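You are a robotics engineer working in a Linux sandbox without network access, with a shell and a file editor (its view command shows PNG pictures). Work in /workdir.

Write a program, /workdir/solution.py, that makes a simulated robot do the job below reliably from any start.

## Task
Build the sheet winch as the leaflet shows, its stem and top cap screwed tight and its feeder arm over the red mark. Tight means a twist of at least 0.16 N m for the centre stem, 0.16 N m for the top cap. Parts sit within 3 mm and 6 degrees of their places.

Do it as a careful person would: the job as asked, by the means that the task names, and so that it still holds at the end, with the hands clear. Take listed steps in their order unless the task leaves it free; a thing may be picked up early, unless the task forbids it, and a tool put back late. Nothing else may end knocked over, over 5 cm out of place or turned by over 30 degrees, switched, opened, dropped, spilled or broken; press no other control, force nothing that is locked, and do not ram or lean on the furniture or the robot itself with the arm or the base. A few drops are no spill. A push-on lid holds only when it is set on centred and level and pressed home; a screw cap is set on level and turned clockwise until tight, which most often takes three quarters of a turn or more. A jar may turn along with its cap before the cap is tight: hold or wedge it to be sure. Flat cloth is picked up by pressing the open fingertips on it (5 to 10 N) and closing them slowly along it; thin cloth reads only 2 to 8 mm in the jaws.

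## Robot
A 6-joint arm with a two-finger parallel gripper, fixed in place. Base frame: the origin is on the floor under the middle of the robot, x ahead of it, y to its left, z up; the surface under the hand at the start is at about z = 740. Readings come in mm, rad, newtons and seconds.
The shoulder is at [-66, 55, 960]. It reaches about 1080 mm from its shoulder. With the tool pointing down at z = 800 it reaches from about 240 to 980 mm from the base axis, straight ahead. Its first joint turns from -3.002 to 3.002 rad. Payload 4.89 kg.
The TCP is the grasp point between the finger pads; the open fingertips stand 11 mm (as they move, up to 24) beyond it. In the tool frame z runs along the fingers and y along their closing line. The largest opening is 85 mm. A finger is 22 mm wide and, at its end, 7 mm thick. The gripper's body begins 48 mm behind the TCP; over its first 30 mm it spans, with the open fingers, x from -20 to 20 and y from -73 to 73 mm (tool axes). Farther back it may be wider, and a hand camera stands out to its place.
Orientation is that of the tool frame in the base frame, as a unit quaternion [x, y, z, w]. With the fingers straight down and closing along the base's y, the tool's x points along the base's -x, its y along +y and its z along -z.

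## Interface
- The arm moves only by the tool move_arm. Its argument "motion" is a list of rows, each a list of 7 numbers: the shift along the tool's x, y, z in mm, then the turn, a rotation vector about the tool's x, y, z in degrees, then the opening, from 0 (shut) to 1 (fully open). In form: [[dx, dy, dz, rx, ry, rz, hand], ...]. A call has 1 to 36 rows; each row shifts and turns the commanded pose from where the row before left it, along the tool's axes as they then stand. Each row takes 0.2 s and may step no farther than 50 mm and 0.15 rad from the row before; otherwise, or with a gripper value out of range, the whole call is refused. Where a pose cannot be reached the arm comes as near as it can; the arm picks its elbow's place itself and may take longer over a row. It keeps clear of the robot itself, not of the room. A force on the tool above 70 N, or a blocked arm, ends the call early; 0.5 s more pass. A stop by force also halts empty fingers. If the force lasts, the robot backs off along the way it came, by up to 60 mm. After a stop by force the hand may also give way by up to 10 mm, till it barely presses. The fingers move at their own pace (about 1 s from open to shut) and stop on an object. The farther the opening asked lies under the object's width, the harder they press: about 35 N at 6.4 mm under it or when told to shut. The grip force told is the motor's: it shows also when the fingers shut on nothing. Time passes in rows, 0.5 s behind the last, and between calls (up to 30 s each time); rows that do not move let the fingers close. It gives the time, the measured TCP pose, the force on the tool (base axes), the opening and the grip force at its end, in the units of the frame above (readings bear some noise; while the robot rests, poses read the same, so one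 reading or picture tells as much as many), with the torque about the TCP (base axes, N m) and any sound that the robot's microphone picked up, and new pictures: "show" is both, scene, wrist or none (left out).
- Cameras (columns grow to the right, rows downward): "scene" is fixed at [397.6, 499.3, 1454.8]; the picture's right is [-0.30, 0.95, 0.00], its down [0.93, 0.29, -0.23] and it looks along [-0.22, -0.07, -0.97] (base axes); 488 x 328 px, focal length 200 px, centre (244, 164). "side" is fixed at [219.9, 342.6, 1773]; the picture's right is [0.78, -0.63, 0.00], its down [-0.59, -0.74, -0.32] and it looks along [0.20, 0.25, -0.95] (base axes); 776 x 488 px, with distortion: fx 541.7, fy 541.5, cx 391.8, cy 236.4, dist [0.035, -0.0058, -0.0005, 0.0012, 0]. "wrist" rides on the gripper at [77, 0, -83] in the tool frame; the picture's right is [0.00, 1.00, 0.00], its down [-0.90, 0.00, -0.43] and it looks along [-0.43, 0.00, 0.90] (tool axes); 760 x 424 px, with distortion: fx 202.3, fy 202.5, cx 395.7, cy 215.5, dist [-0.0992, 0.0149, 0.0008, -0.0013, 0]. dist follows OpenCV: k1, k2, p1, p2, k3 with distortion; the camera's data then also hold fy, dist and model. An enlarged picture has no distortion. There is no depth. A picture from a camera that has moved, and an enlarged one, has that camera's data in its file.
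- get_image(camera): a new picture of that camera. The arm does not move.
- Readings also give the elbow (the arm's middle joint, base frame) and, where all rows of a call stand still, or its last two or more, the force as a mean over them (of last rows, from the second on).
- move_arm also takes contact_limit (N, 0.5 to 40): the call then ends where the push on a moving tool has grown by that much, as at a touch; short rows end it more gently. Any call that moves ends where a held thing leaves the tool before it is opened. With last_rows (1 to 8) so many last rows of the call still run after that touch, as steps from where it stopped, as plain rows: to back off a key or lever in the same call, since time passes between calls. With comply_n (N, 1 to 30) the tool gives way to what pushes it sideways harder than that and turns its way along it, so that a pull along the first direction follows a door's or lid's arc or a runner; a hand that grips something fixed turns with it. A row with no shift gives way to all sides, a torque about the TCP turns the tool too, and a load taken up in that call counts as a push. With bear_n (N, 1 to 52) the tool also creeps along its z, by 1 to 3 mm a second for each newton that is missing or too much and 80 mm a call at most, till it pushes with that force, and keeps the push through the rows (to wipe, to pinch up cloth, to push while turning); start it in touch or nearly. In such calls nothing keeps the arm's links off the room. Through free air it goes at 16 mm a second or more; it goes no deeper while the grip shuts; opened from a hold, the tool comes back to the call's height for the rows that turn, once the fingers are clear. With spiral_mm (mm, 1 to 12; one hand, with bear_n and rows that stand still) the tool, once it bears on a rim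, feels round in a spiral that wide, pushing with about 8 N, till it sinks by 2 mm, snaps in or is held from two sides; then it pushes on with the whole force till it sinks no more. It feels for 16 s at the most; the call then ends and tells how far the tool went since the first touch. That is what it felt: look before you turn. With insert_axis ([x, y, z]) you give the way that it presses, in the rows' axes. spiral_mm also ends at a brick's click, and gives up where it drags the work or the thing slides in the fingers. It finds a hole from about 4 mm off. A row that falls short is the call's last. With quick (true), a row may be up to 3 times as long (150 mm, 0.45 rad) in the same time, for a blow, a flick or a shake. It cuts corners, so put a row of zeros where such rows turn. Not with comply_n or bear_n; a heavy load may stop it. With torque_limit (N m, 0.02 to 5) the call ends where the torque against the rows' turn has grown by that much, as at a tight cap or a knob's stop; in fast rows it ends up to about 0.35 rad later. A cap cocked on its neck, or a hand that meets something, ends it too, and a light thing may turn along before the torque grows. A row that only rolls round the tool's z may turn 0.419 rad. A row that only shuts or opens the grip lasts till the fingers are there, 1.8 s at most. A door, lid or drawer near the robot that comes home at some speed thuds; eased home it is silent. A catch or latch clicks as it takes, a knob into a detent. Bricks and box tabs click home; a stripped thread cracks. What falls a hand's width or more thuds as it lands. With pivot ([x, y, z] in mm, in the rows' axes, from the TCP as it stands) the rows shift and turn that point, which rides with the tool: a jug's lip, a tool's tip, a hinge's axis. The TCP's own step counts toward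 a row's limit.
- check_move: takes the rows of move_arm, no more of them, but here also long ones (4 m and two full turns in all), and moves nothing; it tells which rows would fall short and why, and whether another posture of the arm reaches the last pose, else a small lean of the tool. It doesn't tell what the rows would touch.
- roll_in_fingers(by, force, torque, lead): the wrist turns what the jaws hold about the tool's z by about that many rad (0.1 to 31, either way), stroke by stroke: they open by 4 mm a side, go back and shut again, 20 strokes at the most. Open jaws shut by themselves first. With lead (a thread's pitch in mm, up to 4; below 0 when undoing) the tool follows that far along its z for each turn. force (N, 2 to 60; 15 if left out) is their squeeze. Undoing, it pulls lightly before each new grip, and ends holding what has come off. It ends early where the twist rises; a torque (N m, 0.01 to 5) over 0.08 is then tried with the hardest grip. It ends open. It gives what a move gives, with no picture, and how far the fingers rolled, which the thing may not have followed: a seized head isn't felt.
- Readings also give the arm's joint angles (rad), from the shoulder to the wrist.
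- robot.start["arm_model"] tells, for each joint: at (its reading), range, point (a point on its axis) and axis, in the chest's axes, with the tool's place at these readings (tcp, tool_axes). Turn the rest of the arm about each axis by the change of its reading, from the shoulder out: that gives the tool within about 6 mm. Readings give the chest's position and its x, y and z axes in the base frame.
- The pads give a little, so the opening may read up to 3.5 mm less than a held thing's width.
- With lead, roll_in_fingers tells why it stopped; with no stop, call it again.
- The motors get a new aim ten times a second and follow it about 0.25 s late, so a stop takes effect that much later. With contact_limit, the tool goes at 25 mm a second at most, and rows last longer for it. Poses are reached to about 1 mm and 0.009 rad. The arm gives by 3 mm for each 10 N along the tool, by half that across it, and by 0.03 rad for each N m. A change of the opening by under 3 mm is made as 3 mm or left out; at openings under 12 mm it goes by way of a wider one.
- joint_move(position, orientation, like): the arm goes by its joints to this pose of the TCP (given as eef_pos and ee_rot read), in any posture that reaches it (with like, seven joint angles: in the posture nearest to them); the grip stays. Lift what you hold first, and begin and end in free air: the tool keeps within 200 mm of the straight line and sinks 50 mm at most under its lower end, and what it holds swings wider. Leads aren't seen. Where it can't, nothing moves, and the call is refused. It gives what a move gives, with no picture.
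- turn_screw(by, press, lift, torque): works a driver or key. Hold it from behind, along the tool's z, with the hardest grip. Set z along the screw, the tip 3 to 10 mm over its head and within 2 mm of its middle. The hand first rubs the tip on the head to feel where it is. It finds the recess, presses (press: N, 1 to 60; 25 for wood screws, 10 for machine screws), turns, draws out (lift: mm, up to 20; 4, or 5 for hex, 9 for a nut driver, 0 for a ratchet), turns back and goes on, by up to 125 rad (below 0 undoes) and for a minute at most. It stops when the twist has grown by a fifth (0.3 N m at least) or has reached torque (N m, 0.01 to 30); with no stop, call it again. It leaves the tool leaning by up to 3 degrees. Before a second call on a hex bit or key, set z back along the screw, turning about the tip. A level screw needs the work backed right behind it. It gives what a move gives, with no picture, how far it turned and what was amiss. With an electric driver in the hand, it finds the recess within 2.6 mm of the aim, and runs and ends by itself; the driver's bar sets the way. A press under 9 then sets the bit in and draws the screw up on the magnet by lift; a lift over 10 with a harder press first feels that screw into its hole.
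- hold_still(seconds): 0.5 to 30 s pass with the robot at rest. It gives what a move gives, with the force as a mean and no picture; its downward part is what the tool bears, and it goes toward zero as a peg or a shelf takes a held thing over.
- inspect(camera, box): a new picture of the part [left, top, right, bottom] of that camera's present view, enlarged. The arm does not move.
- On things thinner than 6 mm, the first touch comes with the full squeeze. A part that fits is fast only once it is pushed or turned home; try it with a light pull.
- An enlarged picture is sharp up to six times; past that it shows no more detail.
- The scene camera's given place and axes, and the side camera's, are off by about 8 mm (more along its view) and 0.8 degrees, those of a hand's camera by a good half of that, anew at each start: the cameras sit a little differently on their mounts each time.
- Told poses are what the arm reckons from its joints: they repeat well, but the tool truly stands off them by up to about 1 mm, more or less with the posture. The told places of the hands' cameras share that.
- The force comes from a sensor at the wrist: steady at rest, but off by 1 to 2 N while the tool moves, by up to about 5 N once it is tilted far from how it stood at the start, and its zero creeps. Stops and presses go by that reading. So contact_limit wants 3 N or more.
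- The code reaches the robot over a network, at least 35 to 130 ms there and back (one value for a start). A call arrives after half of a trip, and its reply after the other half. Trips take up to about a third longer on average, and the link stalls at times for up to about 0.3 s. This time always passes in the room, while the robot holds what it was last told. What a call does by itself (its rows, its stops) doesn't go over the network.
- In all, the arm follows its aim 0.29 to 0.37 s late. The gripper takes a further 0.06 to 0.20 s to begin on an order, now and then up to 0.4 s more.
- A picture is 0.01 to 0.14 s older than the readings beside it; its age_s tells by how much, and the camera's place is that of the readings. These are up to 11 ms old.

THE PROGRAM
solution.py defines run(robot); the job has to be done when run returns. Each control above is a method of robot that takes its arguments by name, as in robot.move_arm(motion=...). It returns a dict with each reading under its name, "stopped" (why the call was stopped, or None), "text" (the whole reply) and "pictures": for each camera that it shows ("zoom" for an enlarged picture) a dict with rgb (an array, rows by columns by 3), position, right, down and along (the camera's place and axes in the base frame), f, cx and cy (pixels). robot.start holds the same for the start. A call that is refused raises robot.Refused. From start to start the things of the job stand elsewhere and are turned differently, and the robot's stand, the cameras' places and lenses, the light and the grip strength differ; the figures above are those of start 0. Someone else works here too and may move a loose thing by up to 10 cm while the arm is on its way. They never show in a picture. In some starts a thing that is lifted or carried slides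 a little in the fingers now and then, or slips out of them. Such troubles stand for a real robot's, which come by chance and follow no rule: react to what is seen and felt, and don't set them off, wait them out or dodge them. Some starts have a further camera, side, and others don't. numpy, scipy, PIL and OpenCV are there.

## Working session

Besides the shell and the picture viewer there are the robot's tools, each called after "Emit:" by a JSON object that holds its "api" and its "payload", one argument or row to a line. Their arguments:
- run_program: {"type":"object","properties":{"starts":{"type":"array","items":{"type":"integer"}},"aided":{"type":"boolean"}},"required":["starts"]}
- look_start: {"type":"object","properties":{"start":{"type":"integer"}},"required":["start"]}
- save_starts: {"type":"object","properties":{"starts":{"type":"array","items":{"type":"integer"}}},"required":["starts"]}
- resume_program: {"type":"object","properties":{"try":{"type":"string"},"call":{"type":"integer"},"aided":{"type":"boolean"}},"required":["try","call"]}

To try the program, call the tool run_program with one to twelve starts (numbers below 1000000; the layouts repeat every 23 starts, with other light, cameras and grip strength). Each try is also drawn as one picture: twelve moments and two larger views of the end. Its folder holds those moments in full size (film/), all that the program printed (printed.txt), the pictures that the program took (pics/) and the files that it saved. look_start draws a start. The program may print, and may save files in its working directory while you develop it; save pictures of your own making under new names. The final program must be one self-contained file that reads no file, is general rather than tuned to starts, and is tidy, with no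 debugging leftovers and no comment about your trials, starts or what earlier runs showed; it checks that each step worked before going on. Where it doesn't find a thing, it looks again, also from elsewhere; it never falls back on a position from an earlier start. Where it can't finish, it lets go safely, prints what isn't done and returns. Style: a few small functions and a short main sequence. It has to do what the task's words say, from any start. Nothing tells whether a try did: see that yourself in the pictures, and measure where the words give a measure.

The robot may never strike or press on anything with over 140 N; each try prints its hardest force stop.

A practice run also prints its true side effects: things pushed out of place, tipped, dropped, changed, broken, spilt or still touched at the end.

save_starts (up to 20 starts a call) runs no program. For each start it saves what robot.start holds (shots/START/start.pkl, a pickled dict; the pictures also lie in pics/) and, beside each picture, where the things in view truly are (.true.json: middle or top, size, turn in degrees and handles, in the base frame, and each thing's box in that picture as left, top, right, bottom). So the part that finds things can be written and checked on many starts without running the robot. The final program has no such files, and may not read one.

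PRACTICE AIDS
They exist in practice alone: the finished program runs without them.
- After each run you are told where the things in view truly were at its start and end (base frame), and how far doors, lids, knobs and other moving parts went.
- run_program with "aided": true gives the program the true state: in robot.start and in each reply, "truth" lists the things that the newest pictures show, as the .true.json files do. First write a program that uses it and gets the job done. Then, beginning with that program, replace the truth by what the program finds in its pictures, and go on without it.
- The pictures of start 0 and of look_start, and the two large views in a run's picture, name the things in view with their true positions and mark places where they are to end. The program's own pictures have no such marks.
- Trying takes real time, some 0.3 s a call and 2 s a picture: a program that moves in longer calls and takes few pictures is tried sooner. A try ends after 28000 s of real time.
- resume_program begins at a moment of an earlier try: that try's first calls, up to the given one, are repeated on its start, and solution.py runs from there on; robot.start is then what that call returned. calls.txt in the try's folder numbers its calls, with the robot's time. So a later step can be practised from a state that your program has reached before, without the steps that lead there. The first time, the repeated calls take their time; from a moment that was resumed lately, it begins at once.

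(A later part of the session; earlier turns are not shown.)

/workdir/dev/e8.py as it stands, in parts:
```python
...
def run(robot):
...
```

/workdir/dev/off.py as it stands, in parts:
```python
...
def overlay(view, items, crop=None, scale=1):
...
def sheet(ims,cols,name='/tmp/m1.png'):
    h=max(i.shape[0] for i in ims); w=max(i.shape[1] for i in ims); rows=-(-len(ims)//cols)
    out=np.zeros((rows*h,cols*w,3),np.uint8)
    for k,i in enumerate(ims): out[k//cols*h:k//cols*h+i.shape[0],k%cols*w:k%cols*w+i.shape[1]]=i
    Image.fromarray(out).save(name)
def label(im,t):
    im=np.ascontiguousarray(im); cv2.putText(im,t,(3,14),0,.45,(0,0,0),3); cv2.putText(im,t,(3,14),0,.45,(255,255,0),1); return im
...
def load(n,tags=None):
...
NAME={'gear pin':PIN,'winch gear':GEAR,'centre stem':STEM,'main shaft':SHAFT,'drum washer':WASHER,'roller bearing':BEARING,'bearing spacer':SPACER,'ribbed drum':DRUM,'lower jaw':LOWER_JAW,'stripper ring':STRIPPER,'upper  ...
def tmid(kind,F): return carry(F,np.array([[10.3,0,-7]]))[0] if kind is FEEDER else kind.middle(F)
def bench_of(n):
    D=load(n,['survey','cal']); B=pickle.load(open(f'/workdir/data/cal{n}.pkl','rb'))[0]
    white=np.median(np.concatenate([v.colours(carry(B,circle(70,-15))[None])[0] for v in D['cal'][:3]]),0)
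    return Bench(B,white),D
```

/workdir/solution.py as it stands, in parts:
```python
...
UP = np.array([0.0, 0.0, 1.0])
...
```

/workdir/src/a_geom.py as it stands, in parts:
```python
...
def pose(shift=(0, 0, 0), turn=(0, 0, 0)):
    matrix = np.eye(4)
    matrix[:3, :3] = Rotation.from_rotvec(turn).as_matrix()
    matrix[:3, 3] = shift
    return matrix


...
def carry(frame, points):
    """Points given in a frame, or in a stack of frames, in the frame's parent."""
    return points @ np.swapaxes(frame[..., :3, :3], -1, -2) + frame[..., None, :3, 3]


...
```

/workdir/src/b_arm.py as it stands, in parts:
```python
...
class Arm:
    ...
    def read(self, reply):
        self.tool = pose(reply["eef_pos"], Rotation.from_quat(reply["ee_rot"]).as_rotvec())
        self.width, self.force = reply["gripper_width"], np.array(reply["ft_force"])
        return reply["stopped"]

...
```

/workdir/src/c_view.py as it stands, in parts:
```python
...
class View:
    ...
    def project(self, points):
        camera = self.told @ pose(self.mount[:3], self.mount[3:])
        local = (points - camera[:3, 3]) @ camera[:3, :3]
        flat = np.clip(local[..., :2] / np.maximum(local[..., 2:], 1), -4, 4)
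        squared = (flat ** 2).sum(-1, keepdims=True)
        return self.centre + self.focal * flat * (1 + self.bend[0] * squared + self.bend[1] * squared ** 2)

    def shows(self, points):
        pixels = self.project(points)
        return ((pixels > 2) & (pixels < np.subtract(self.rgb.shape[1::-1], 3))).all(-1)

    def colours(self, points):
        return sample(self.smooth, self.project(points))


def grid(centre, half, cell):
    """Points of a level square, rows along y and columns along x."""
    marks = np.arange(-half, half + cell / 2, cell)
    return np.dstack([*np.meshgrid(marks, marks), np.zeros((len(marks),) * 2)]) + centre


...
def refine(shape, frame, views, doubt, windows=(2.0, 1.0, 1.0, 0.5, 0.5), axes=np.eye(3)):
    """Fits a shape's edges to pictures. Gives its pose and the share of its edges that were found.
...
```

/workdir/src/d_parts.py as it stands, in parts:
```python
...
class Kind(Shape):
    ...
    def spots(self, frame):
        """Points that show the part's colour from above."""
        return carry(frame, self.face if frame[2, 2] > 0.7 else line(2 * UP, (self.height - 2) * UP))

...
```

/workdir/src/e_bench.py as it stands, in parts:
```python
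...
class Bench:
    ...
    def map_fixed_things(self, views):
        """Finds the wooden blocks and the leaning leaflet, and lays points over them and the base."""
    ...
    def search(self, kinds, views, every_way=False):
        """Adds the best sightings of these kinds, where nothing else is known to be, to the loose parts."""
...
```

```bash
cd /workdir; cat src/e_bench.py; cat dev/off.py dev/e8.py dev/t6.py dev/t11.py
```

```text
# ---------------------------------------------------------------- what is on the bench

class Bench:
    """What is known of the bench: the base, the fixed things, the loose parts and the fitted ones."""

    def __init__(self, base, white):
        self.base, self.white = base, white
        self.loose, self.fitted = [], []
        self.leaflet, self.fixed = None, np.zeros((0, 3))

    def map_fixed_things(self, views):
        """Finds the wooden blocks and the leaning leaflet, and lays points over them and the base."""
        points = carry(self.base, grid(-10 * UP, 660, 3))
        shown = np.array([view.shows(points) for view in views])
        wood, paper = (np.array([is_colour(name, self.white, view.colours(points)) for view in views]) & shown
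                       for name in ("wood", "white"))
        blocks = cv2.morphologyEx(np.uint8(wood.sum(0) > 0.6 * shown.sum(0)), cv2.MORPH_OPEN, np.ones((4, 4)))
        clouds = [points[blocks > 0] + lift * UP for lift in (-6, 2, 10)]
        clouds += [carry(self.base, np.concatenate([grid(-15 * UP, 80, 4).reshape(-1, 3), DISC.cloud]))]
        _, labels, sizes, _ = cv2.connectedComponentsWithStats(
            cv2.morphologyEx(np.uint8(paper.any(0)), cv2.MORPH_CLOSE, np.ones((3, 3))))
        if len(sizes) > 1 and sizes[1:, 4].max() > 3500:
            self.leaflet = leaning_sheet(points[labels == 1 + sizes[1:, 4].argmax()], self.base)
            sheet = grid(np.zeros(3), 210, 8).reshape(-1, 3) + [0, 210, 0]
            clouds.append(carry(self.leaflet, sheet[sheet[:, 1] < 290]))
        self.fixed = np.concatenate(clouds)

    def behind_leaflet(self, point, eye):
        if self.leaflet is None:
            return False
        point, eye = carry(np.linalg.inv(self.leaflet), np.array([point, eye]))
        crossing = eye + (point - eye) * eye[2] / (eye[2] - point[2])
        return point[2] < 5 and abs(crossing[0]) < 215 and crossing[1] > 0

    def score(self, kind, frame, view, windows=(2.0, 1.0, 1.0, 0.5)):
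        """Fits a part near a pose. Gives how well edges and colour agree, and the fitted pose."""
        swing = 0.08 * (frame[2, 2] < 0.999)
        frame, share = refine(kind, frame, [view], [2, 2, 2, swing, swing, 2 * swing], windows)
        spots = kind.spots(frame)
        colour = is_colour(kind.colour, self.white, view.colours(spots[None]))[0] & view.shows(spots)
        return share * colour.mean() ** 2, frame

    def sightings(self, kind, views, rests):
        """Every likely pose of a kind of part in the pictures, as (score, kind, pose)."""
        found = []
        for rest in rests:
            turns = [pose(turn=angle * UP) @ rest
                     for angle in np.radians(range(0, 360, 6 if kind.keyed or rest[2, 2] < 0.999 else 360))]
            patterns = [kind.pattern(turn) for turn in turns]
            for view in views:
                for shift, which in match(view, patterns, lambda rgb: is_colour(kind.colour, self.white, rgb),
                                          330, 2 if len(turns) > 1 and kind.radius > 10 else 1.25):
                    frame = pose(shift) @ turns[which]
                    if not self.behind_leaflet(kind.middle(frame), view.eye):
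                        score, frame = self.score(kind, frame, view, (4, 3, 2, 1, 1, 0.5)[2 * (len(turns) == 1):])
                        found.append((score, kind, frame))
        return found

    def search(self, kinds, views, every_way=False):
        """Adds the best sightings of these kinds, where nothing else is known to be, to the loose parts."""
        found = [sighting for kind in set(kinds)
                 for sighting in self.sightings(kind, views, kind.rests if every_way else kind.rests[:1])]
        wanted = list(kinds)
        for score, kind, frame in sorted(found, key=lambda sighting: -sighting[0] - 0.3 * sighting[1].keyed):
            free = all(np.hypot(*(kind.middle(frame) - other.middle(place))[:2]) > max(kind.radius, other.radius)
                       for other, place in self.loose + self.fitted)
            if score > 0.3 and free and kind in wanted:
                wanted.remove(kind)
                self.loose.append((kind, frame))
        return wanted


def leaning_sheet(points, base):
    """The leaflet's pose, from its outline on the table: origin in the middle of its lower edge, y up the sheet."""
    def front(angle):
        depth = points @ heading(angle)
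        return points[depth < np.percentile(depth, 1) + 10]

    away = np.arctan2(*(points.mean(0) - base[:3, 3])[1::-1])
    angle = max(away + np.radians(np.arange(-50, 50, 0.5)), key=lambda each: len(front(each)))
    turn = pose(turn=(angle - np.pi / 2) * UP)
    edge = carry(np.linalg.inv(turn), front(angle))
    middle = [np.percentile(edge[:, 0], [1, 99]).mean(), np.percentile(edge[:, 1], 10), TABLE]
    return turn @ pose(middle, [np.radians(72), 0, 0])


import sys, glob, pickle, json, time
for f in sorted(glob.glob('/workdir/src/[a-y]_*.py')): exec(compile(open(f).read(), f, 'exec'))
np.set_printoptions(suppress=True,precision=2,linewidth=220)
from PIL import Image
def overlay(view, items, crop=None, scale=1):
    im=np.clip(view.rgb,0,255).astype(np.uint8).copy()
    im=cv2.resize(im,None,fx=scale,fy=scale,interpolation=cv2.INTER_CUBIC)
    for shape,frame in items:
        for e in view.project(carry(frame,shape.edges(frame,view.eye)).mean(1)):
            cv2.circle(im,tuple(np.int32(((e+.5)*scale-.5)*16)),10,(0,255,0),-1,cv2.LINE_AA,4)
    if crop is not None:
        c=((view.project(np.array([crop[0]]))[0]+.5)*scale).astype(int); r=int(crop[1]*scale*view.focal/np.linalg.norm(view.eye-crop[0]))
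        im=cv2.getRectSubPix(im,(2*r,2*r),tuple(map(float,c))); im=cv2.resize(im,(crop[2],crop[2]),interpolation=cv2.INTER_AREA)
    return im
def sheet(ims,cols,name='/tmp/m1.png'):
    h=max(i.shape[0] for i in ims); w=max(i.shape[1] for i in ims); rows=-(-len(ims)//cols)
    out=np.zeros((rows*h,cols*w,3),np.uint8)
    for k,i in enumerate(ims): out[k//cols*h:k//cols*h+i.shape[0],k%cols*w:k%cols*w+i.shape[1]]=i
    Image.fromarray(out).save(name)
def label(im,t):
    im=np.ascontiguousarray(im); cv2.putText(im,t,(3,14),0,.45,(0,0,0),3); cv2.putText(im,t,(3,14),0,.45,(255,255,0),1); return im
def truths(n):
    T={}
    for f in glob.glob(f'/workdir/shots/{n}/pics/*.true.json'):
        for t in json.load(open(f))['things']: T[(t['name'],tuple(t['centre']))]=t
    return list(T.values())
def mkview(pic,tool,mount):
    p=dict(pic); p['rgb']=cv2.imdecode(p['rgb'],1); return View(p,mount,tool)
def load(n,tags=None):
    L=pickle.load(open(f'/workdir/data/s{n}.pkl','rb')); D={}; mount=np.zeros(6)
    try: mount[:]=pickle.load(open(f'/workdir/data/cal{n}.pkl','rb'))[1]
    except Exception: pass
    for tag,pic,tool,extra in L:
        if pic is None: D[tag]=extra
        elif tags is None or tag in tags:
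            v=mkview(pic,tool,mount); v.extra=extra; v.target=carry(D['frame'],np.array([[*extra,-15.]]))[0] if tag=='survey' else np.array(extra['centre'],float) if tag=='part' else D['frame'][:3,3] if 'frame' in D else None; D.setdefault(tag,[]).append(v)
    D['mount']=mount
    return D

NAME={'gear pin':PIN,'winch gear':GEAR,'centre stem':STEM,'main shaft':SHAFT,'drum washer':WASHER,'roller bearing':BEARING,'bearing spacer':SPACER,'ribbed drum':DRUM,'lower jaw':LOWER_JAW,'stripper ring':STRIPPER,'upper jaw':UPPER_JAW,'feeder arm':FEEDER,'top cap':CAP}
def tmid(kind,F): return carry(F,np.array([[10.3,0,-7]]))[0] if kind is FEEDER else kind.middle(F)
def bench_of(n):
    D=load(n,['survey','cal']); B=pickle.load(open(f'/workdir/data/cal{n}.pkl','rb'))[0]
    white=np.median(np.concatenate([v.colours(carry(B,circle(70,-15))[None])[0] for v in D['cal'][:3]]),0)
    return Bench(B,white),D
import pickle, time
np.set_printoptions(suppress=True,precision=2,linewidth=220)
LOG=[]
_init=View.__init__
def _i(self,picture,mount,tool):
    _init(self,picture,mount,tool); self.pic={k:(cv2.imencode('.png',v)[1] if k=='rgb' else v) for k,v in picture.items()}
View.__init__=_i
def keep(tag,v,extra=None): LOG.append((tag,v.pic,v.tool,extra)); return v
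def level(point,yaw):
    t=pose(point); t[:3,:3]=np.c_[heading(yaw),heading(yaw-np.pi/2),-UP]
    return tool_pose(point,-UP,np.clip(roll(t),-ROLL_LIMIT,ROLL_LIMIT))
def run(robot):
    t0=time.time()
    arm=Arm(robot); c=circle(54.8,0); O=[np.stack([c[:-1],c[1:]],1)]
    P=match(arm.lens,O,np.r_[arm.tool[:2,3],762],600,2,4)[0][2]
    arm.go(tool_pose([*arm.aim[:2,3],1060],-UP,roll(arm.aim)),tool_pose([*P[:2],1060],-UP,0))
    v=keep('base',arm.look(P,120)); P=match(v,O,P,120,1,1)[0][2]
    a=np.arange(360)*np.pi/180
    col=v.colours(P-17*UP+heading(a)[:,None]*np.array([62,66,70])[:,None]).mean(1); red=np.log(col[:,0]/col[:,1]); red=np.convolve(np.r_[red,red,red],np.ones(11),'same')[360:720]
    yaw=a[red.argmax()]+np.pi/2; F=pose(P,yaw*UP); LOG.append(('frame',None,None,F))
    T={}
    for u in (440,220,0,-220,-440):
        arm.go(level(carry(F,np.array([[u-77,0,298.]]))[0],yaw))
        for vv in (-120,150): keep('survey',arm.look(carry(F,np.array([[u,vv,-15.]]))[0],150),(u,vv))
        for t in robot.get_image(camera='wrist').get('truth',[]): T[(t['name'],tuple(t['centre']))]=t
    LOG.append(('truth',None,None,list(T.values())))
    arm.go(tool_pose([*P[:2],1060],-UP,roll(arm.aim)))
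    for z,r in ((980,2.1),(980,0),(980,-2.1),(820,-2.1),(820,0),(820,2.1)):
        arm.go(tool_pose([*P[:2],z],-UP,r)); keep('cal',arm.look(P,70),(z,r))
    arm.go(tool_pose([*P[:2],950],-UP,2.1))
    things=[t for t in T.values() if t['centre'][2]<830 and 'rest' not in t['name'] and 'stand' not in t['name']]
    things.sort(key=lambda t:np.arctan2(t['centre'][1],t['centre'][0]))
    for t in things:
        Q=np.array([*t['centre'][:2],t['foot_top_z'][1]])
        arm.go(tool_pose([*Q[:2],950],-UP,1.2)); keep('part',arm.look(Q if t['tilt']<45 else np.array(t['centre']),max(t['size'][0]*.5+25,80*(t['tilt']>45))),t)
    print('sim',robot.hold_still(seconds=.5)['time'],'real',time.time()-t0)
    pickle.dump(LOG,open('log.pkl','wb'))
exec(open('dev/off.py').read())
DISC=Shape([(0,-15),(54.9,-15),(54.9,0),(7.8,0),(7.8,12.7),(0,12.7)],[circle(6.73,0,(x,0)) for x in (-29.54,29.54)])
def pieces_of(p): return np.stack([p[:-1],p[1:]],1)
def calibrate(views,base,mount):
    marks=circle(45,0)[::8]
    fits=[pose(match(v,[pieces_of(circle(54.8,0))],base[:3,3],90,1,1)[0][2]-base[:3,3])@base for v in views]
    for _ in range(2):
        seen=[v.project(carry(refine(DISC,f,[v],[2,2,8,0,0,.05],(3,2,2,1,1,.5,.5))[0],marks)) for v,f in zip(views,fits)]
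        def misfit(x):
            mount[:]=x[:6]; b=pose([*x[6:8],762],x[8]*UP)
            return np.concatenate([(v.project(carry(b,marks))-s).ravel() for v,s in zip(views,seen)]+[x[:6]/[5,5,5,.01,.01,.01]])
        r=least_squares(misfit,np.r_[mount,base[:2,3],np.arctan2(base[1,0],base[0,0])],x_scale='jac',loss='soft_l1'); misfit(r.x)
        base=pose([*r.x[6:8],762],r.x[8]*UP); fits=[base]*len(views)
    return base
for n in range(12):
    D=load(n,['cal','survey']); V=D['cal']+D['survey'][4:6]; F=D['frame']; m=D['mount']; m[:]=0; t=time.time()
    F=calibrate(V,F,m)
    out=[]
    for v in V:
        G,qq=refine(DISC,F,[v],[2,2,2,0,0,.02],windows=(1,.5,.5,.5)); out.append(np.r_[(G-F)[:3,3],qq])
    out=np.array(out)
    print(n,F[:3,3],round(np.degrees(np.arctan2(F[1,0],F[0,0])),2),m[:3],np.degrees(m[3:]),'res',abs(out[:,:2]).max(0),out[:,2],out[:,3].min(),round(time.time()-t,1))
    pickle.dump((F,m),open(f'data/cal{n}.pkl','wb'))
exec(open('dev/off.py').read())
ims=[]
for n in map(int,sys.argv[2:]):
    b,D=bench_of(n); V=D['survey']; t=time.time(); b.map_fixed_things(V); t1=time.time()
    allf=[]; so=b.sightings
    def rec(*a): r=so(*a); allf.extend(r); return r
    b.sightings=rec
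    miss=b.search([s[0] for s in STEPS],V)
    def err(k,F): return min(np.linalg.norm(tmid(k,F)-t['centre']) for t in D['truth'] if NAME[t['name']] is k)
    print(n,'missing',[k.name for k in miss],'time',round(t1-t,1),round(time.time()-t1,1),'maxerr',max((round(err(k,F),1),k.name) for k,F in b.loose))
    good={}
    for s,k,F in allf:
        if err(k,F)<6:
            key=(k.name,min(range(16),key=lambda i:np.linalg.norm(tmid(k,F)-D['truth'][i]['centre']))); good[key]=max(good.get(key,0),s)
    print('   weakest',[(k[0],round(float(s),2)) for k,s in sorted(good.items(),key=lambda x:x[1])[:3]])
    print('   false',[(k.name,round(float(s),2),carry(np.linalg.inv(b.base),k.middle(F)[None])[0,:2].round().tolist()) for s,k,F in sorted(allf,key=lambda x:-x[0]) if err(k,F)>=6 and s>.3][:5])
    G=carry(b.base,grid(np.array([0,0,-22]),660,1.5)); acc=np.zeros(G.shape); w=np.zeros(G.shape[:2])
    for v in V: m=v.shows(G); acc+=v.colours(G)*m[...,None]; w+=m
    im=(acc/np.maximum(w,1)[...,None]).astype(np.uint8)
    def dots(P,c):
        q=np.int32(carry(np.linalg.inv(b.base),P)[:,:2]/1.5+440); q=q[((q>=0)&(q<881)).all(1)]; im[q[:,1],q[:,0]]=c
    dots(b.fixed,(255,0,255))
    for k,F in b.loose: dots(carry(F,k.cloud)[::3],(0,255,0))
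    ims.append(label(im[::-1][100:700],str(n)))
sheet(ims,2,sys.argv[1])
```

```bash
cd /workdir; cat dev/e7.py dev/lib1.py | head -150; cat dev/mont.py dev/last.sh; ls runs | tail -30; ls shots; ls start0/pics; ls runs/010*/ | head
```

```text
import json
T0=[("main shaft",[266,921,807],871),("drum washer",[243,729,756],758),("roller bearing",[179,837,750],760),("roller bearing",[191,621,750],760),("bearing spacer",[96,905,746],752),
("ribbed drum",[615,323,795],850),("lower jaw",[501,470,744],749),("stripper ring",[644,524,743],746),("upper jaw",[481,818,745],750),("top cap",[310,495,749],759)]
def pick2(h,t,roll,lean,tipz,width,Z=960,squeeze=10,margin=14,pitch=0):
    P=np.array([*t[1][:2],t[2]+.5]); 
    for tt in truth(h,t[0]):
        if np.hypot(*(np.array(tt['centre'][:2])-P[:2]))<110 and abs(tt['foot_top_z'][1]-t[2])<2: P[:2]=tt['centre'][:2]
    h.hand=min(85,width+margin)/85
    R=down(azim(P)+np.pi+2.8); over(h,P-77*R[:,0],R,Z)
    P2,sc=fit(h.zoom(P,5 if t[2]<800 else 3),P,RAD[t[0]]); print(t[0],'fit',P2-P,sc); P=P2
    R=down(azim(P)+np.pi+roll)@rv([0,lean,0]); G=np.r_[P[:2],tipz+11*abs(np.sin(lean))]; p=G-R[:,2]*reach(width)
    over(h,p,R,Z)
    print(' exact',h.exact(p+UP*(P[2]-tipz+8),R))
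    h.go(p,step=10,contact_limit=6); h.say(' down')
    h.grip(width-squeeze); h.say(' grip')
    off=h.R.T@(P-h.p); off[1]=0; print(' off',off)
    h.go(h.ap+UP*25,step=10); h.go([*h.ap[:2],Z],rest=2); h.say(' up')
    return off,lean
def put(h,name,g,height,entry,stop,width,Z=960):
    off,lean=g
    R=down(BYAW+np.pi*1.5)@rv([0,lean,0]); p=np.r_[BASE[:2],entry+height]-R@off
    h.go([*p[:2],max(Z,p[2]+10)],R); print(' exact',h.exact(p+UP*5,R)); h.zoom(h.p+h.R@off,2)
    q=p-UP*(entry-stop)
    h.go(q-UP*2,step=3,contact_limit=8); h.say(' ins'); print('  bottom at',(h.p+h.R@off)[2]-height)
    h.zoom(h.p+h.R@off,2)
    h.grip(min(85,width+10)); h.say(' open'); h.go([*h.ap[:2],Z]); h.zoom(BASE+UP*80,2); print([(t['centre'],t['tilt'],t['foot_top_z']) for t in truth(h,name)])
def run(robot):
    h=Hand(robot); h.go(h.ap+UP*80,down(BYAW+np.pi*1.5))
    g=pick2(h,T0[0],2.8,.2,857,22,Z=1040); put(h,'main shaft',g,127,888.5,775,22,Z=1040)
    g=pick2(h,T0[1],1.57-.5,0,754.5-3,47); put(h,'drum washer',g,4,903,830,47)
    g=pick2(h,T0[2],0,0,745,38); put(h,'roller bearing',g,20,903,825,38)
    g=pick2(h,T0[4],0,0,742,36); put(h,'bearing spacer',g,12,903,830,36)
    g=pick2(h,T0[3],0,0,745,38); put(h,'roller bearing',g,20,903,825,38)
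    g=pick2(h,T0[5],0,0,829,40,Z=1050); put(h,'ribbed drum',g,110,903,762,40,Z=1050)
    g=pick2(h,T0[6],0,0,741.5,70); put(h,'lower jaw',g,9,903,845,70)
    g=pick2(h,T0[7],0,0,741.5,52); put(h,'stripper ring',g,6,903,850,52)
import numpy as np, cv2, pickle
from scipy.spatial.transform import Rotation as Rot
from scipy.optimize import least_squares, minimize
np.set_printoptions(suppress=True,linewidth=200,precision=2)
UP=np.array([0,0,1.])
def rv(v): return Rot.from_rotvec(v).as_matrix()
def down(yaw):
    c,s=np.cos(yaw),np.sin(yaw)
    return np.array([[c,s,0],[s,-c,0],[0,0,-1.]])
def unit(v): return v/np.linalg.norm(v)
def wrap(a): return (a+np.pi)%(2*np.pi)-np.pi
def azim(p): return np.arctan2(p[1],p[0]-60)-np.arcsin(134/np.hypot(p[1],p[0]-60))
def split(p,R):
    z=R[:,2]; ax=np.cross(-UP,z); t=ax/max(np.linalg.norm(ax),1e-9)*np.arccos(np.clip(-z[2],-1,1))
    x=rv(-t)@R[:,0]; a=azim(p)+np.pi
    return t,a+wrap(np.arctan2(x[1],x[0])-a)
def reach(w): return np.interp(w,[0,15,25,35,45,55,65,75,85],[24.3,24.5,24.3,23.4,22,20.3,17.8,14.9,11.2])
class Hand:
    def __init__(s,robot):
        s.r=robot; s.hand=1.0; s.read(robot.start); s.ap,s.aR=s.p,s.R; s.hand=min(1,s.width/85)
    def read(s,o):
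        s.o=o; s.p=np.array(o['eef_pos'],float); s.R=Rot.from_quat(o['ee_rot']).as_matrix(); s.width=o['gripper_width']; s.F=np.array(o['ft_force']); return o
    def sync(s): s.ap,s.aR=s.p,s.R
    def rows(s,p,R,step,turn=.13):
        t0,y0=split(s.ap,s.aR); t1,y1=split(p,R)
        n=max(1,int(np.ceil(max(np.linalg.norm(p-s.ap)/step,(np.linalg.norm(t1-t0)+abs(y1-y0))/turn))))
        out=[]; q,Q=s.ap,s.aR
        for k in np.arange(1,n+1)/n:
            q2=s.ap+k*(p-s.ap); Q2=rv(t0+k*(t1-t0))@down(y0+k*(y1-y0))
            out.append([*map(float,Q.T@(q2-q)),*map(float,Rot.from_matrix(Q.T@Q2).as_rotvec(degrees=True)),s.hand]); q,Q=q2,Q2
        return out
    def go(s,p,R=None,step=45,rest=0,**kw):
        p=np.array(p,float); R=s.aR if R is None else R
        rows=s.rows(p,R,step)+[[0.]*6+[s.hand]]*rest
        for i in range(0,len(rows),36):
            o=s.read(s.r.move_arm(motion=rows[i:i+36],**kw))
            if o['stopped']: break
        if o['stopped']:
            d=unit(p-s.ap); s.ap=s.ap+d*(d@(s.p-s.ap)); s.aR=R
            if np.linalg.norm(s.ap-s.p)>2: print('STOP off line',o['stopped']); s.sync()
        else: s.ap,s.aR=p,R
        if np.linalg.norm(s.ap-s.p)>3: print('SHORT',s.ap,s.p)
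        return o
    def grip(s,w,n=1):
        s.hand=float(np.clip(w/85,0,1))
        return s.read(s.r.move_arm(motion=[[0,0,0,0,0,0,s.hand]]*n))
    def exact(s,p,R=None):
        p=np.array(p,float); s.go(p,R,rest=1)
        for i in range(3):
            e=p-s.p
            if np.linalg.norm(e[:2])<.45: break
            s.go(s.ap+.7*e,rest=1); s.ap=p
        return s.p-p
    def zoom(s,P,mag=6):
        c=s.p+s.R@np.array([77,0,-83.])
        C=s.R@np.array([[0,1,0],[-.9029,0,-.4298],[-.4298,0,.9029]]).T
        v=C.T@(np.array(P)-c); x,y=v[0]/v[2],v[1]/v[2]; r2=x*x+y*y; k=1-.0992*r2+.0149*r2*r2
        u,w=395.7+202.3*x*k,215.5+202.5*y*k
        a,b=380/mag,212/mag
        u=np.clip(u,a,760-a); w=np.clip(w,b,424-b)
        return Cam(s.r.inspect(camera='wrist',box=[int(u-a),int(w-b),int(u+a),int(w+b)])['pictures']['zoom'],CAL)
    def say(s,tag): print(tag,'t',s.o['time'],s.p,'F',s.F,'T',s.o['wrist_torque'],'w',s.width,s.o['grip_force'],s.o['stopped'] and s.o['stopped'][:200], [l for l in s.o['text'].split('\n') if 'sound' in l or 'heard' in l])
CAL=np.r_[-3.48,.16,5.27,np.radians([-.56,.37,-.03])]
class Cam:
    def __init__(s,pic,cal=np.zeros(6)):
        s.pic=pic; u,_,v=np.linalg.svd(np.array([pic['right'],pic['down'],pic['along']]).T); s.C0=u@v
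        s.p0=np.array(pic['position'],float); s.f=pic['f']; s.c=np.array([pic['cx'],pic['cy']]); s.rgb=pic['rgb']; s.set(cal)
        s.img=cv2.GaussianBlur(s.rgb.astype(np.float32),(0,0),0.8)
    def set(s,cal):
        s.p=s.p0+s.C0@cal[:3]; s.C=s.C0@rv(cal[3:6]); return s
    def proj(s,X):
        v=(np.asarray(X)-s.p)@s.C; return v[...,:2]/v[...,2:]*s.f+s.c
    def samp(s,uv,img=None):
        uv=uv.astype(np.float32); return cv2.remap(s.img if img is None else img,uv[...,0],uv[...,1],cv2.INTER_LINEAR,borderMode=cv2.BORDER_REPLICATE)
RAD={'gear pin':[4.8,6],'winch gear':[6.45,7.25,12.25],'main shaft':[10,11],'drum washer':[14.1,15,23.55],'roller bearing':[14.8,18.85],'bearing spacer':[14,14.85,18.2],
'ribbed drum':[14.6,19.05,19.9],'lower jaw':[20.55,21.65,34.65],'stripper ring':[20.45,21.35,25.5],'upper jaw':[20.5,21.5,34.85],'top cap':[13.4,15,20.15,22.05]}
def fit(c,P,radii,span=3):
    a=np.arange(90)*2*np.pi/90; e=np.stack([np.cos(a),np.sin(a),0*a],1); rs=np.array(radii)
    def sc(xy,d):
        X=P+np.r_[xy,0]; I=[c.samp(c.proj(X+(rs+k)[None,:,None]*e[:,None])) for k in (-d,d)]
        return np.sqrt(np.linalg.norm(I[0]-I[1],axis=2)).mean()
    g=np.arange(-span,span+.1,.5); x=np.array(max((sc([x,y],.5),x,y) for x in g for y in g)[1:])
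    s=minimize(lambda xy:-sc(xy,.2),x,method='Nelder-Mead',options=dict(initial_simplex=x+[[0,0],[.3,0],[0,.3]],xatol=.02,fatol=.01))
    return P+np.r_[s.x,0],-s.fun
BASE=np.array([374.98,672.83,762.5]); BYAW=np.radians(-45.12); EH=np.array([np.cos(BYAW),np.sin(BYAW),0])
def truth(h,name):
    T=[t for t in h.r.get_image(camera='side')['truth'] if t['name']==name]
    return T
def over(h,p,R,z=910):
    if h.ap[2]<z-1: h.go([*h.ap[:2],z])
    h.go([p[0],p[1],max(z,p[2])],R,rest=1)
def pick(h,t,yaw,tipz,width,squeeze=8,margin=14,Z=910):
    P=np.array([*t['centre'][:2],t['foot_top_z'][1]+.5])
    h.hand=min(85,width+margin)/85
    R=down(azim(P)+np.pi+2.7); over(h,P-77*R[:,0],R,Z)
    P2,sc=fit(h.zoom(P,5 if width<60 else 4),P,RAD[t['name']]); print(t['name'],'fit',P2-P,sc); P=P2
    R=down(yaw); over(h,P,R,Z); z=tipz+reach(width)
    print(' exact',h.exact([*P[:2],P[2]+35],R))
    h.go([*P[:2],z],step=10,contact_limit=6); h.say(' down')
    h.grip(width-squeeze); h.say(' grip')
    off=h.R.T@(P-h.p); off[1]=0; print(' off',off)
    h.go([*h.ap[:2],Z]); h.say(' up')
    return off
import sys,cv2,numpy as np
def mont(ims,cols,out,scale=1):
    ims=[cv2.imread(i) if isinstance(i,str) else i for i in ims]
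    h=max(i.shape[0] for i in ims); w=max(i.shape[1] for i in ims)
    ims=[cv2.copyMakeBorder(i,0,h-i.shape[0],0,w-i.shape[1],cv2.BORDER_CONSTANT) for i in ims]
    while len(ims)%cols: ims.append(np.zeros_like(ims[0]))
    m=np.vstack([np.hstack(ims[i:i+cols]) for i in range(0,len(ims),cols)])
    if scale!=1: m=cv2.resize(m,None,fx=scale,fy=scale,interpolation=cv2.INTER_AREA)
    cv2.imwrite(out,m)
if __name__=='__main__':
    mont(sys.argv[4:],int(sys.argv[2]),sys.argv[1],float(sys.argv[3]))
ls -d /workdir/runs/* | tail -${1:-1}
002_start0
003_start0
004_start0
005_start0
006_start0
007_start0
008_start0
009_start0
010_start0
011_start0
011_start1
011_start3
012_start10
012_start11
012_start2
012_start4
012_start5
012_start6
012_start7
012_start8
012_start9
0
1
10
11
2
3
4
5
6
7
8
9
000_scene.json
000_scene.png
000_side.json
000_side.png
000_wrist.json
000_wrist.png
calls.txt
film
film.png
pics
printed.txt
solution.py
```

View /workdir/start0/pics/000_side.png

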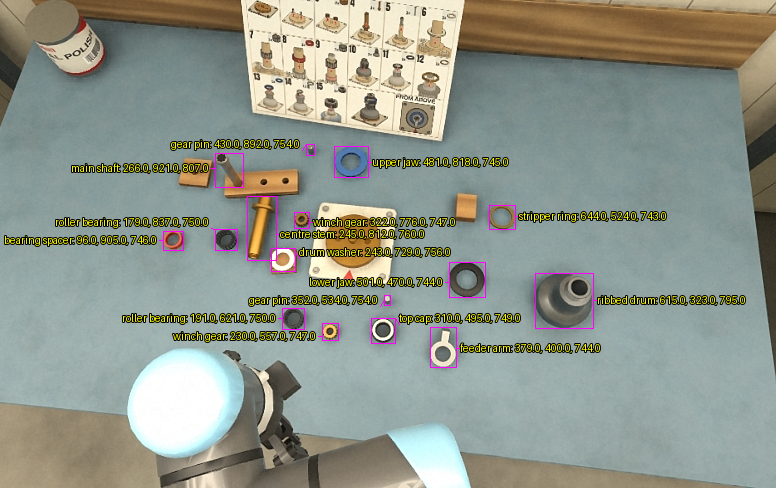

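View /tmp/m2.png

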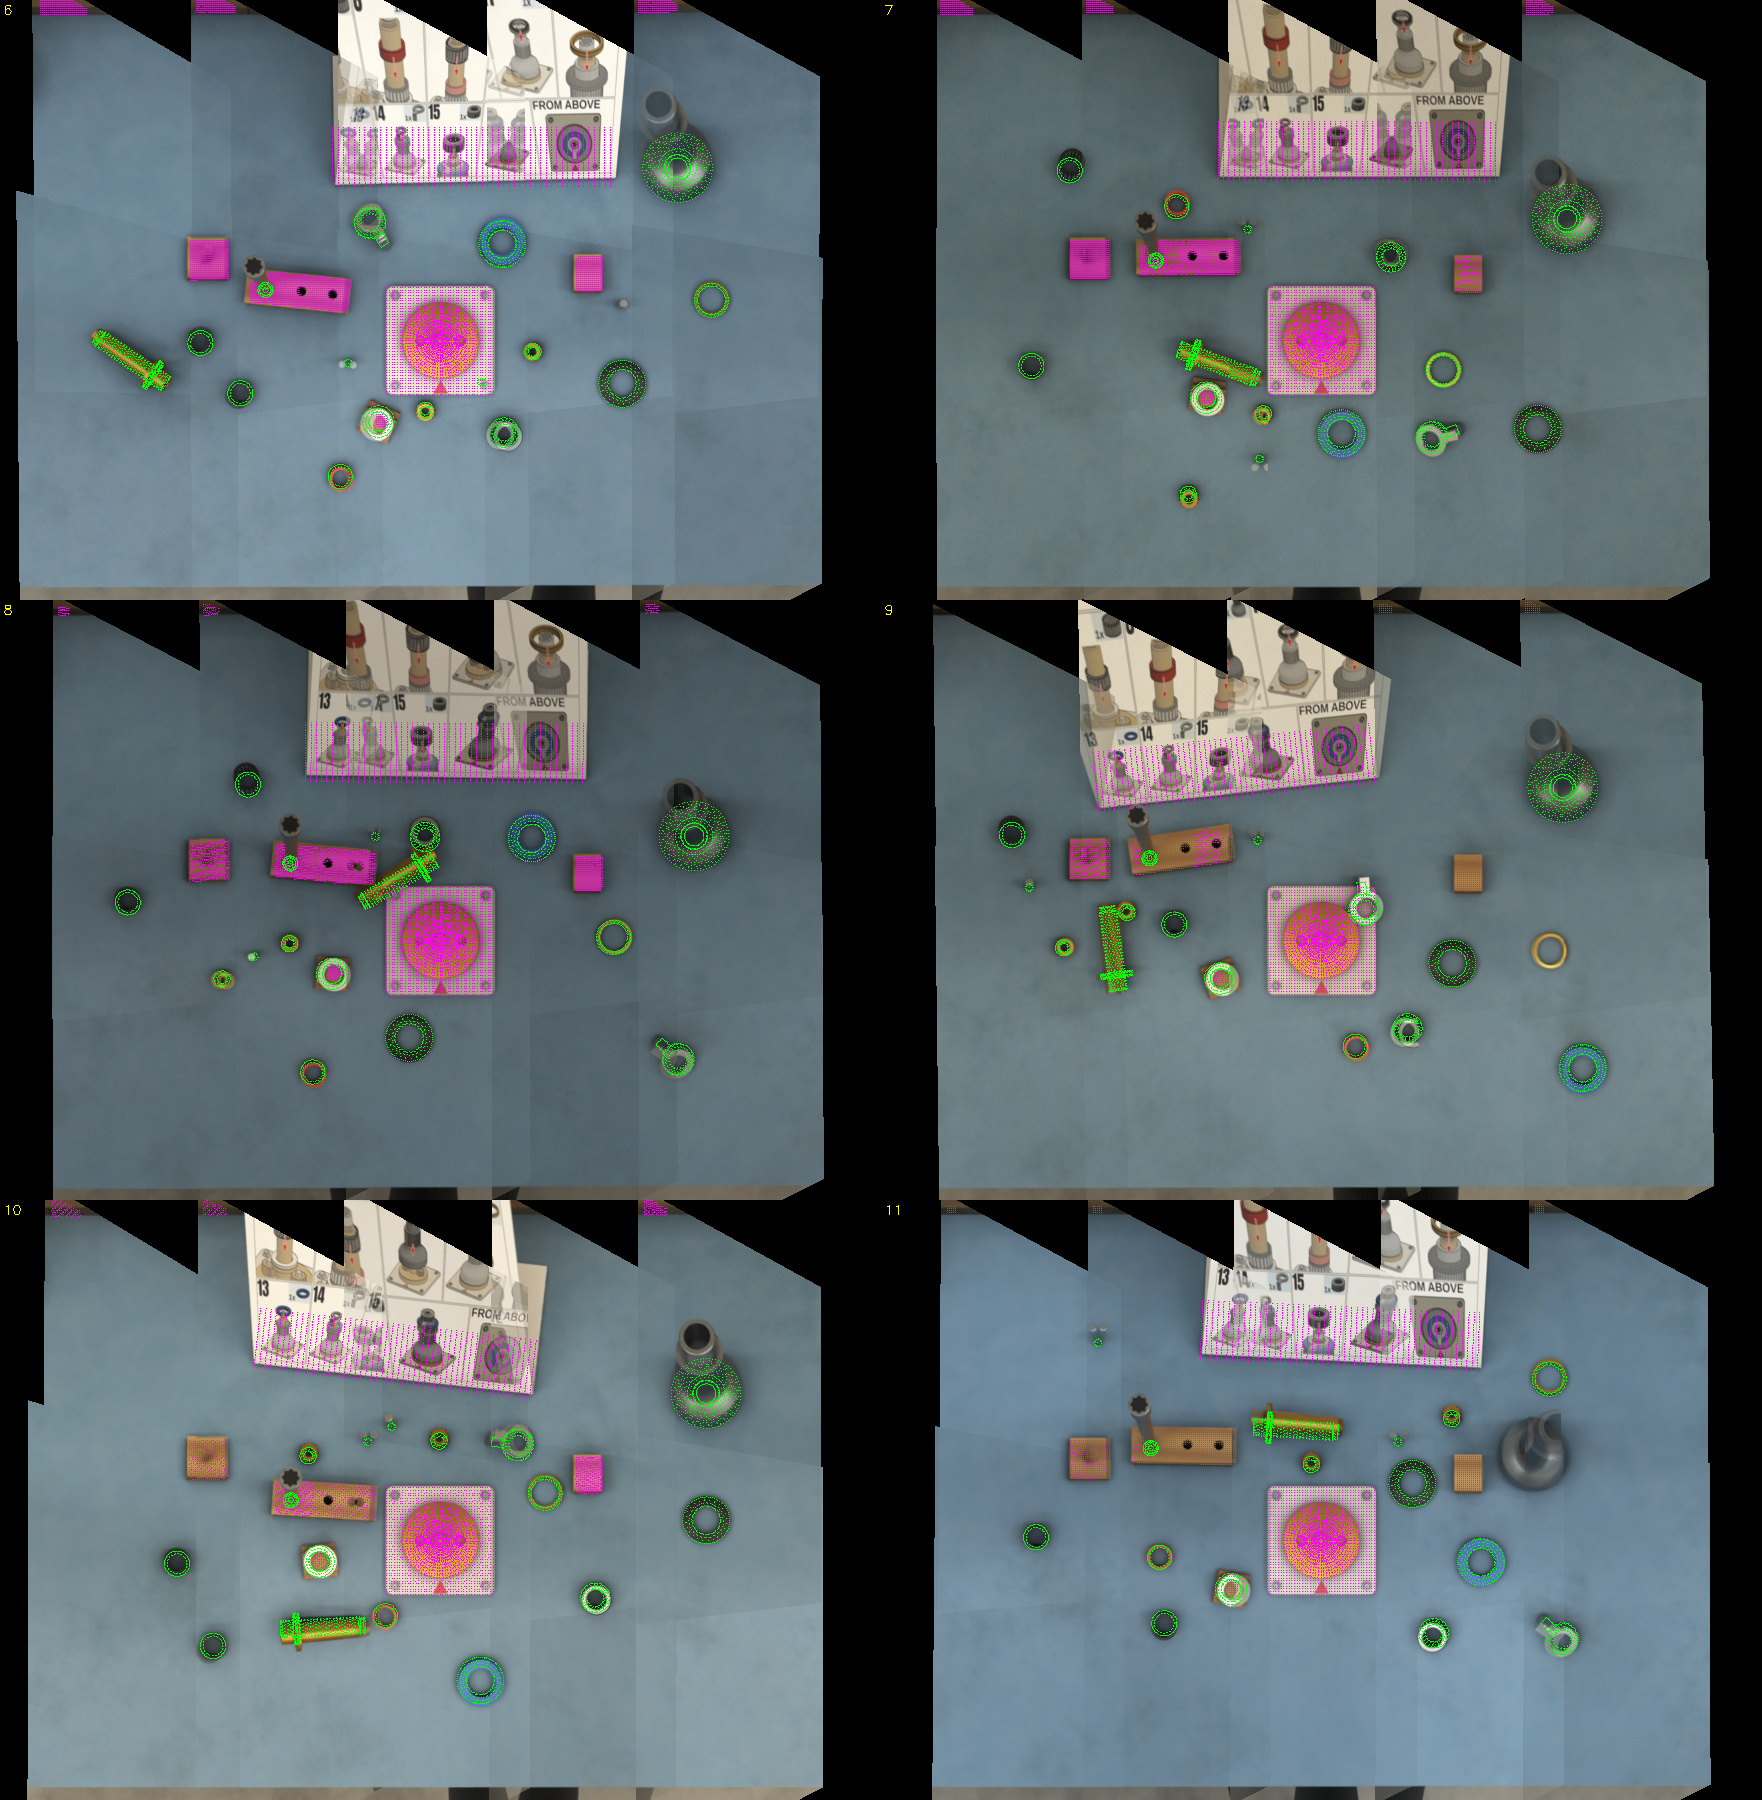

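```bash
cd /workdir; cat > dev/t12.py <<'EOF'
exec(open('dev/off.py').read())
import cProfile,pstats
b,D=bench_of(1); V=D['survey']; b.map_fixed_things(V)
cProfile.run('b.search([s[0] for s in STEPS],V)','/tmp/prof'); pstats.Stats('/tmp/prof').sort_stats('cumtime').print_stats(22)
print(D['truth'][0]); print(V[0].rgb.shape, V[0].focal)
EOF
python dev/t12.py | cut -c1-200
```

```text
Thu Dec 24 17:55:06 2026    /tmp/prof

         787867 function calls in 18.966 seconds

   Ordered by: cumulative time
   List reduced from 192 to 22 due to restriction <22>

   ncalls  tottime  percall  cumtime  percall filename:lineno(function)
        1    0.000    0.000   18.966   18.966 {built-in method builtins.exec}
        1    0.000    0.000   18.966   18.966 <string>:1(<module>)
        1    0.001    0.001   18.966   18.966 /workdir/src/e_bench.py:59(search)
       13    0.008    0.001   18.943    1.457 /workdir/src/e_bench.py:43(sightings)
      130    0.220    0.002   15.763    0.121 /workdir/src/c_view.py:139(match)
     2766    0.081    0.000    7.481    0.003 /workdir/src/c_view.py:130(correlate)
     2766    7.279    0.003    7.279    0.003 {filter2D}
      922    0.050    0.000    5.231    0.006 {built-in method builtins.sum}
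     2766    0.011    0.000    5.181    0.002 /workdir/src/c_view.py:154(<genexpr>)
     5106    3.401    0.001    4.965    0.001 /workdir/src/c_view.py:33(project)
     1131    0.269    0.000    3.151    0.003 /workdir/src/c_view.py:40(shows)
      191    0.005    0.000    2.974    0.016 /workdir/src/e_bench.py:35(score)
      191    0.096    0.001    2.915    0.015 /workdir/src/c_view.py:97(refine)
      321    0.003    0.000    2.830    0.009 /workdir/src/c_view.py:44(colours)
    26136    2.246    0.000    2.246    0.000 {method 'reduce' of 'numpy.ufunc' objects}
     6856    0.010    0.000    1.435    0.000 {method 'sum' of 'numpy.ndarray' objects}
      941    0.570    0.001    1.137    0.001 /workdir/src/c_view.py:68(edges)
      810    0.387    0.000    0.870    0.001 /workdir/src/c_view.py:85(edge_offsets)
      321    0.783    0.002    0.800    0.002 /workdir/src/d_parts.py:16(is_colour)
      130    0.001    0.000    0.788    0.006 /workdir/src/e_bench.py:51(<lambda>)
     1131    0.005    0.000    0.696    0.001 /workdir/src/c_view.py:16(sample)


{'name': 'gear pin', 'centre': [432.0, 598.0, 754.0], 'size': [12.0, 12.0, 29.0], 'yaw': 60.0, 'tilt': 0, 'foot_top_z': [740.0, 769.0]}
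(422, 760, 3) 483.7
```

```bash
cd /workdir; cat > dev/t13.py <<'EOF'
exec(open('dev/off.py').read())
ims=[]
for n in range(12):
    b,D=bench_of(n); V=D['survey']
    for name in ('centre stem','stripper ring','ribbed drum'):
        t=[t for t in D['truth'] if t['name']==name][0]; P=np.array(t['centre'],float)
        v=min(V,key=lambda v:np.linalg.norm((v.project(P[None])[0]-[380,212])/[380,212],np.inf))
        ims.append(label(overlay(v,[],(P,85 if name!='stripper ring' else 40,200)),f'{n}'))
sheet(ims,9)
EOF
python dev/t13.py
```

```text
(no output)
```

View /tmp/m1.png

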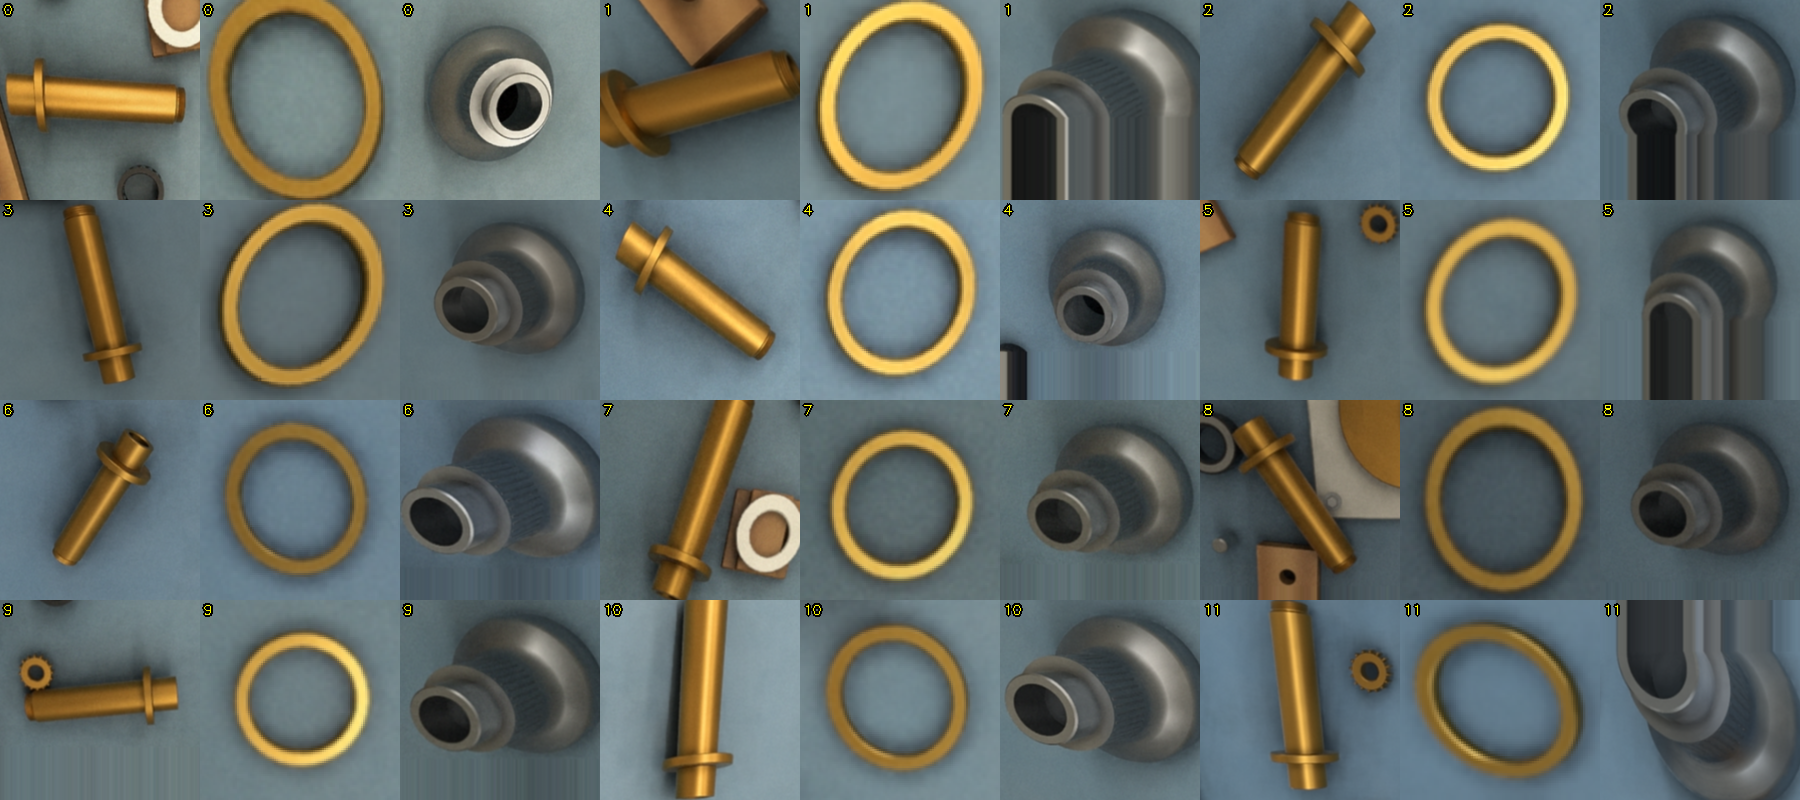

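```bash
cd /workdir; cat > dev/t14.py <<'EOF'
exec(open('dev/off.py').read())
S={}; TR={}
for n in range(12):
    b,D=bench_of(n); V=D['survey']; P=load(n,['part'])['part']; TR[n]=[]
    for v in P:
        t=v.extra; k=NAME[t['name']]; c=np.array(t['centre'],float)
        best=None
        turns=[pose(turn=a*UP)@k.rests[0] for a in np.radians(range(0,360,6 if k in (STEM,FEEDER) else 360))]
        for F in turns:
            F=pose((c-tmid(k,F))*[1,1,0])@F
            if len(turns)>1 and best is not None and False: continue
            G,q=refine(k,F,[v],[2,2,2,.05,.05,.1] if len(turns)>1 else [2,2,2,0,0,0],(3,2,1,.5))
            if best is None or q>best[0]: best=(q,G)
        F=best[1]; TR[n].append((k.name,F))
        sp=k.spots(F)
        for w in V+[v]:
            if w.shows(sp).all() and np.hypot(*(w.eye-c)[:2])<330:
                r,g,bl=np.log((w.colours(sp[None])[0]+1)/b.white).T; S.setdefault(k.name,[]).append(np.c_[r-g,bl-g,g])
    for w in V:
        sp=carry(b.base,grid(-22*UP,300,20)).reshape(-1,3); sp=sp[w.shows(sp)]
        if len(sp)>50: r,g,bl=np.log((w.colours(sp[None])[0]+1)/b.white).T; S.setdefault('table',[]).append(np.c_[r-g,bl-g,g])
    for t in [t for t in D['truth'] if t['name']=='drum washer']:
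        pass
    for w in V:
        sp=carry(b.base,grid(np.array([220,100,2.]),12,4)).reshape(-1,3)
        if w.shows(sp).all(): r,g,bl=np.log((w.colours(sp[None])[0]+1)/b.white).T; S.setdefault('wood',[]).append(np.c_[r-g,bl-g,g])
pickle.dump(TR,open('data/true_frames.pkl','wb'))
for k,L in S.items():
    M=np.array([np.median(x,0) for x in L]); A=np.concatenate(L)
    print(f'{k:14s}',len(L),'medians min',M.min(0),'max',M.max(0),' p2',np.percentile(A,2,0),'p98',np.percentile(A,98,0))
import matplotlib
EOF
python dev/t14.py 2>&1 | cut -c1-200
```

```text
drum           21 medians min [-0.05  0.01 -0.77] max [-0.02  0.11  0.06]  p2 [-0.06  0.   -0.79] p98 [-0.02  0.12  0.12]
stripper ring  32 medians min [ 0.12 -0.78 -0.68] max [ 0.23 -0.59  0.22]  p2 [ 0.04 -0.8  -0.71] p98 [ 0.24 -0.46  0.25]
lower jaw      30 medians min [-0.03  0.05 -1.39] max [ 0.01  0.08 -1.08]  p2 [-0.04  0.03 -1.63] p98 [ 0.02  0.09 -1.  ]
feeder arm     27 medians min [-0.04 -0.03 -0.63] max [-0.    0.07  0.27]  p2 [-0.04 -0.03 -0.66] p98 [0.   0.07 0.27]
gear pin       72 medians min [-0.07 -0.03 -0.64] max [0.01 0.13 0.3 ]  p2 [-0.05 -0.03 -0.61] p98 [0.01 0.08 0.26]
top cap        28 medians min [-0.05 -0.01 -0.58] max [-0.    0.08  0.23]  p2 [-0.06 -0.01 -0.58] p98 [0.   0.1  0.28]
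upper jaw      25 medians min [-0.51  0.49 -0.75] max [-0.35  0.59 -0.42]  p2 [-0.54  0.47 -0.75] p98 [-0.32  0.6  -0.39]
gear           64 medians min [ 0.2  -0.93 -0.84] max [ 0.33 -0.64  0.04]  p2 [ 0.21 -0.93 -0.84] p98 [ 0.32 -0.64  0.04]
drum washer    33 medians min [-0.07  0.01  0.05] max [-0.01  0.09  0.33]  p2 [-0.07  0.01  0.05] p98 [-0.    0.09  0.33]
bearing        61 medians min [-0.06  0.04 -1.66] max [ 0.01  0.1  -0.96]  p2 [-0.07  0.03 -1.67] p98 [ 0.02  0.11 -0.96]
centre stem    32 medians min [ 0.23 -0.86 -0.74] max [ 0.32 -0.69  0.02]  p2 [ 0.15 -1.05 -0.95] p98 [ 0.38 -0.59  0.04]
main shaft     27 medians min [-0.03  0.03 -1.72] max [ 0.03  0.08 -1.38]  p2 [-0.04  0.02 -1.74] p98 [ 0.03  0.1  -1.38]
red spacer     29 medians min [ 0.64 -0.27 -0.98] max [ 0.95 -0.06 -0.55]  p2 [ 0.61 -0.29 -1.01] p98 [ 0.96 -0.01 -0.55]
table          72 medians min [-0.23  0.16 -0.61] max [-0.17  0.2  -0.19]  p2 [-0.25 -0.74 -1.08] p98 [0.28 0.2  0.12]
wood           24 medians min [ 0.23 -0.37 -0.59] max [ 0.28 -0.32 -0.31]  p2 [ 0.21 -0.39 -0.69] p98 [ 0.32 -0.32 -0.23]
Traceback (most recent call last):
  File "/workdir/dev/t14.py", line 31, in <module>
    import matplotlib
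ModuleNotFoundError: No module named 'matplotlib'
```

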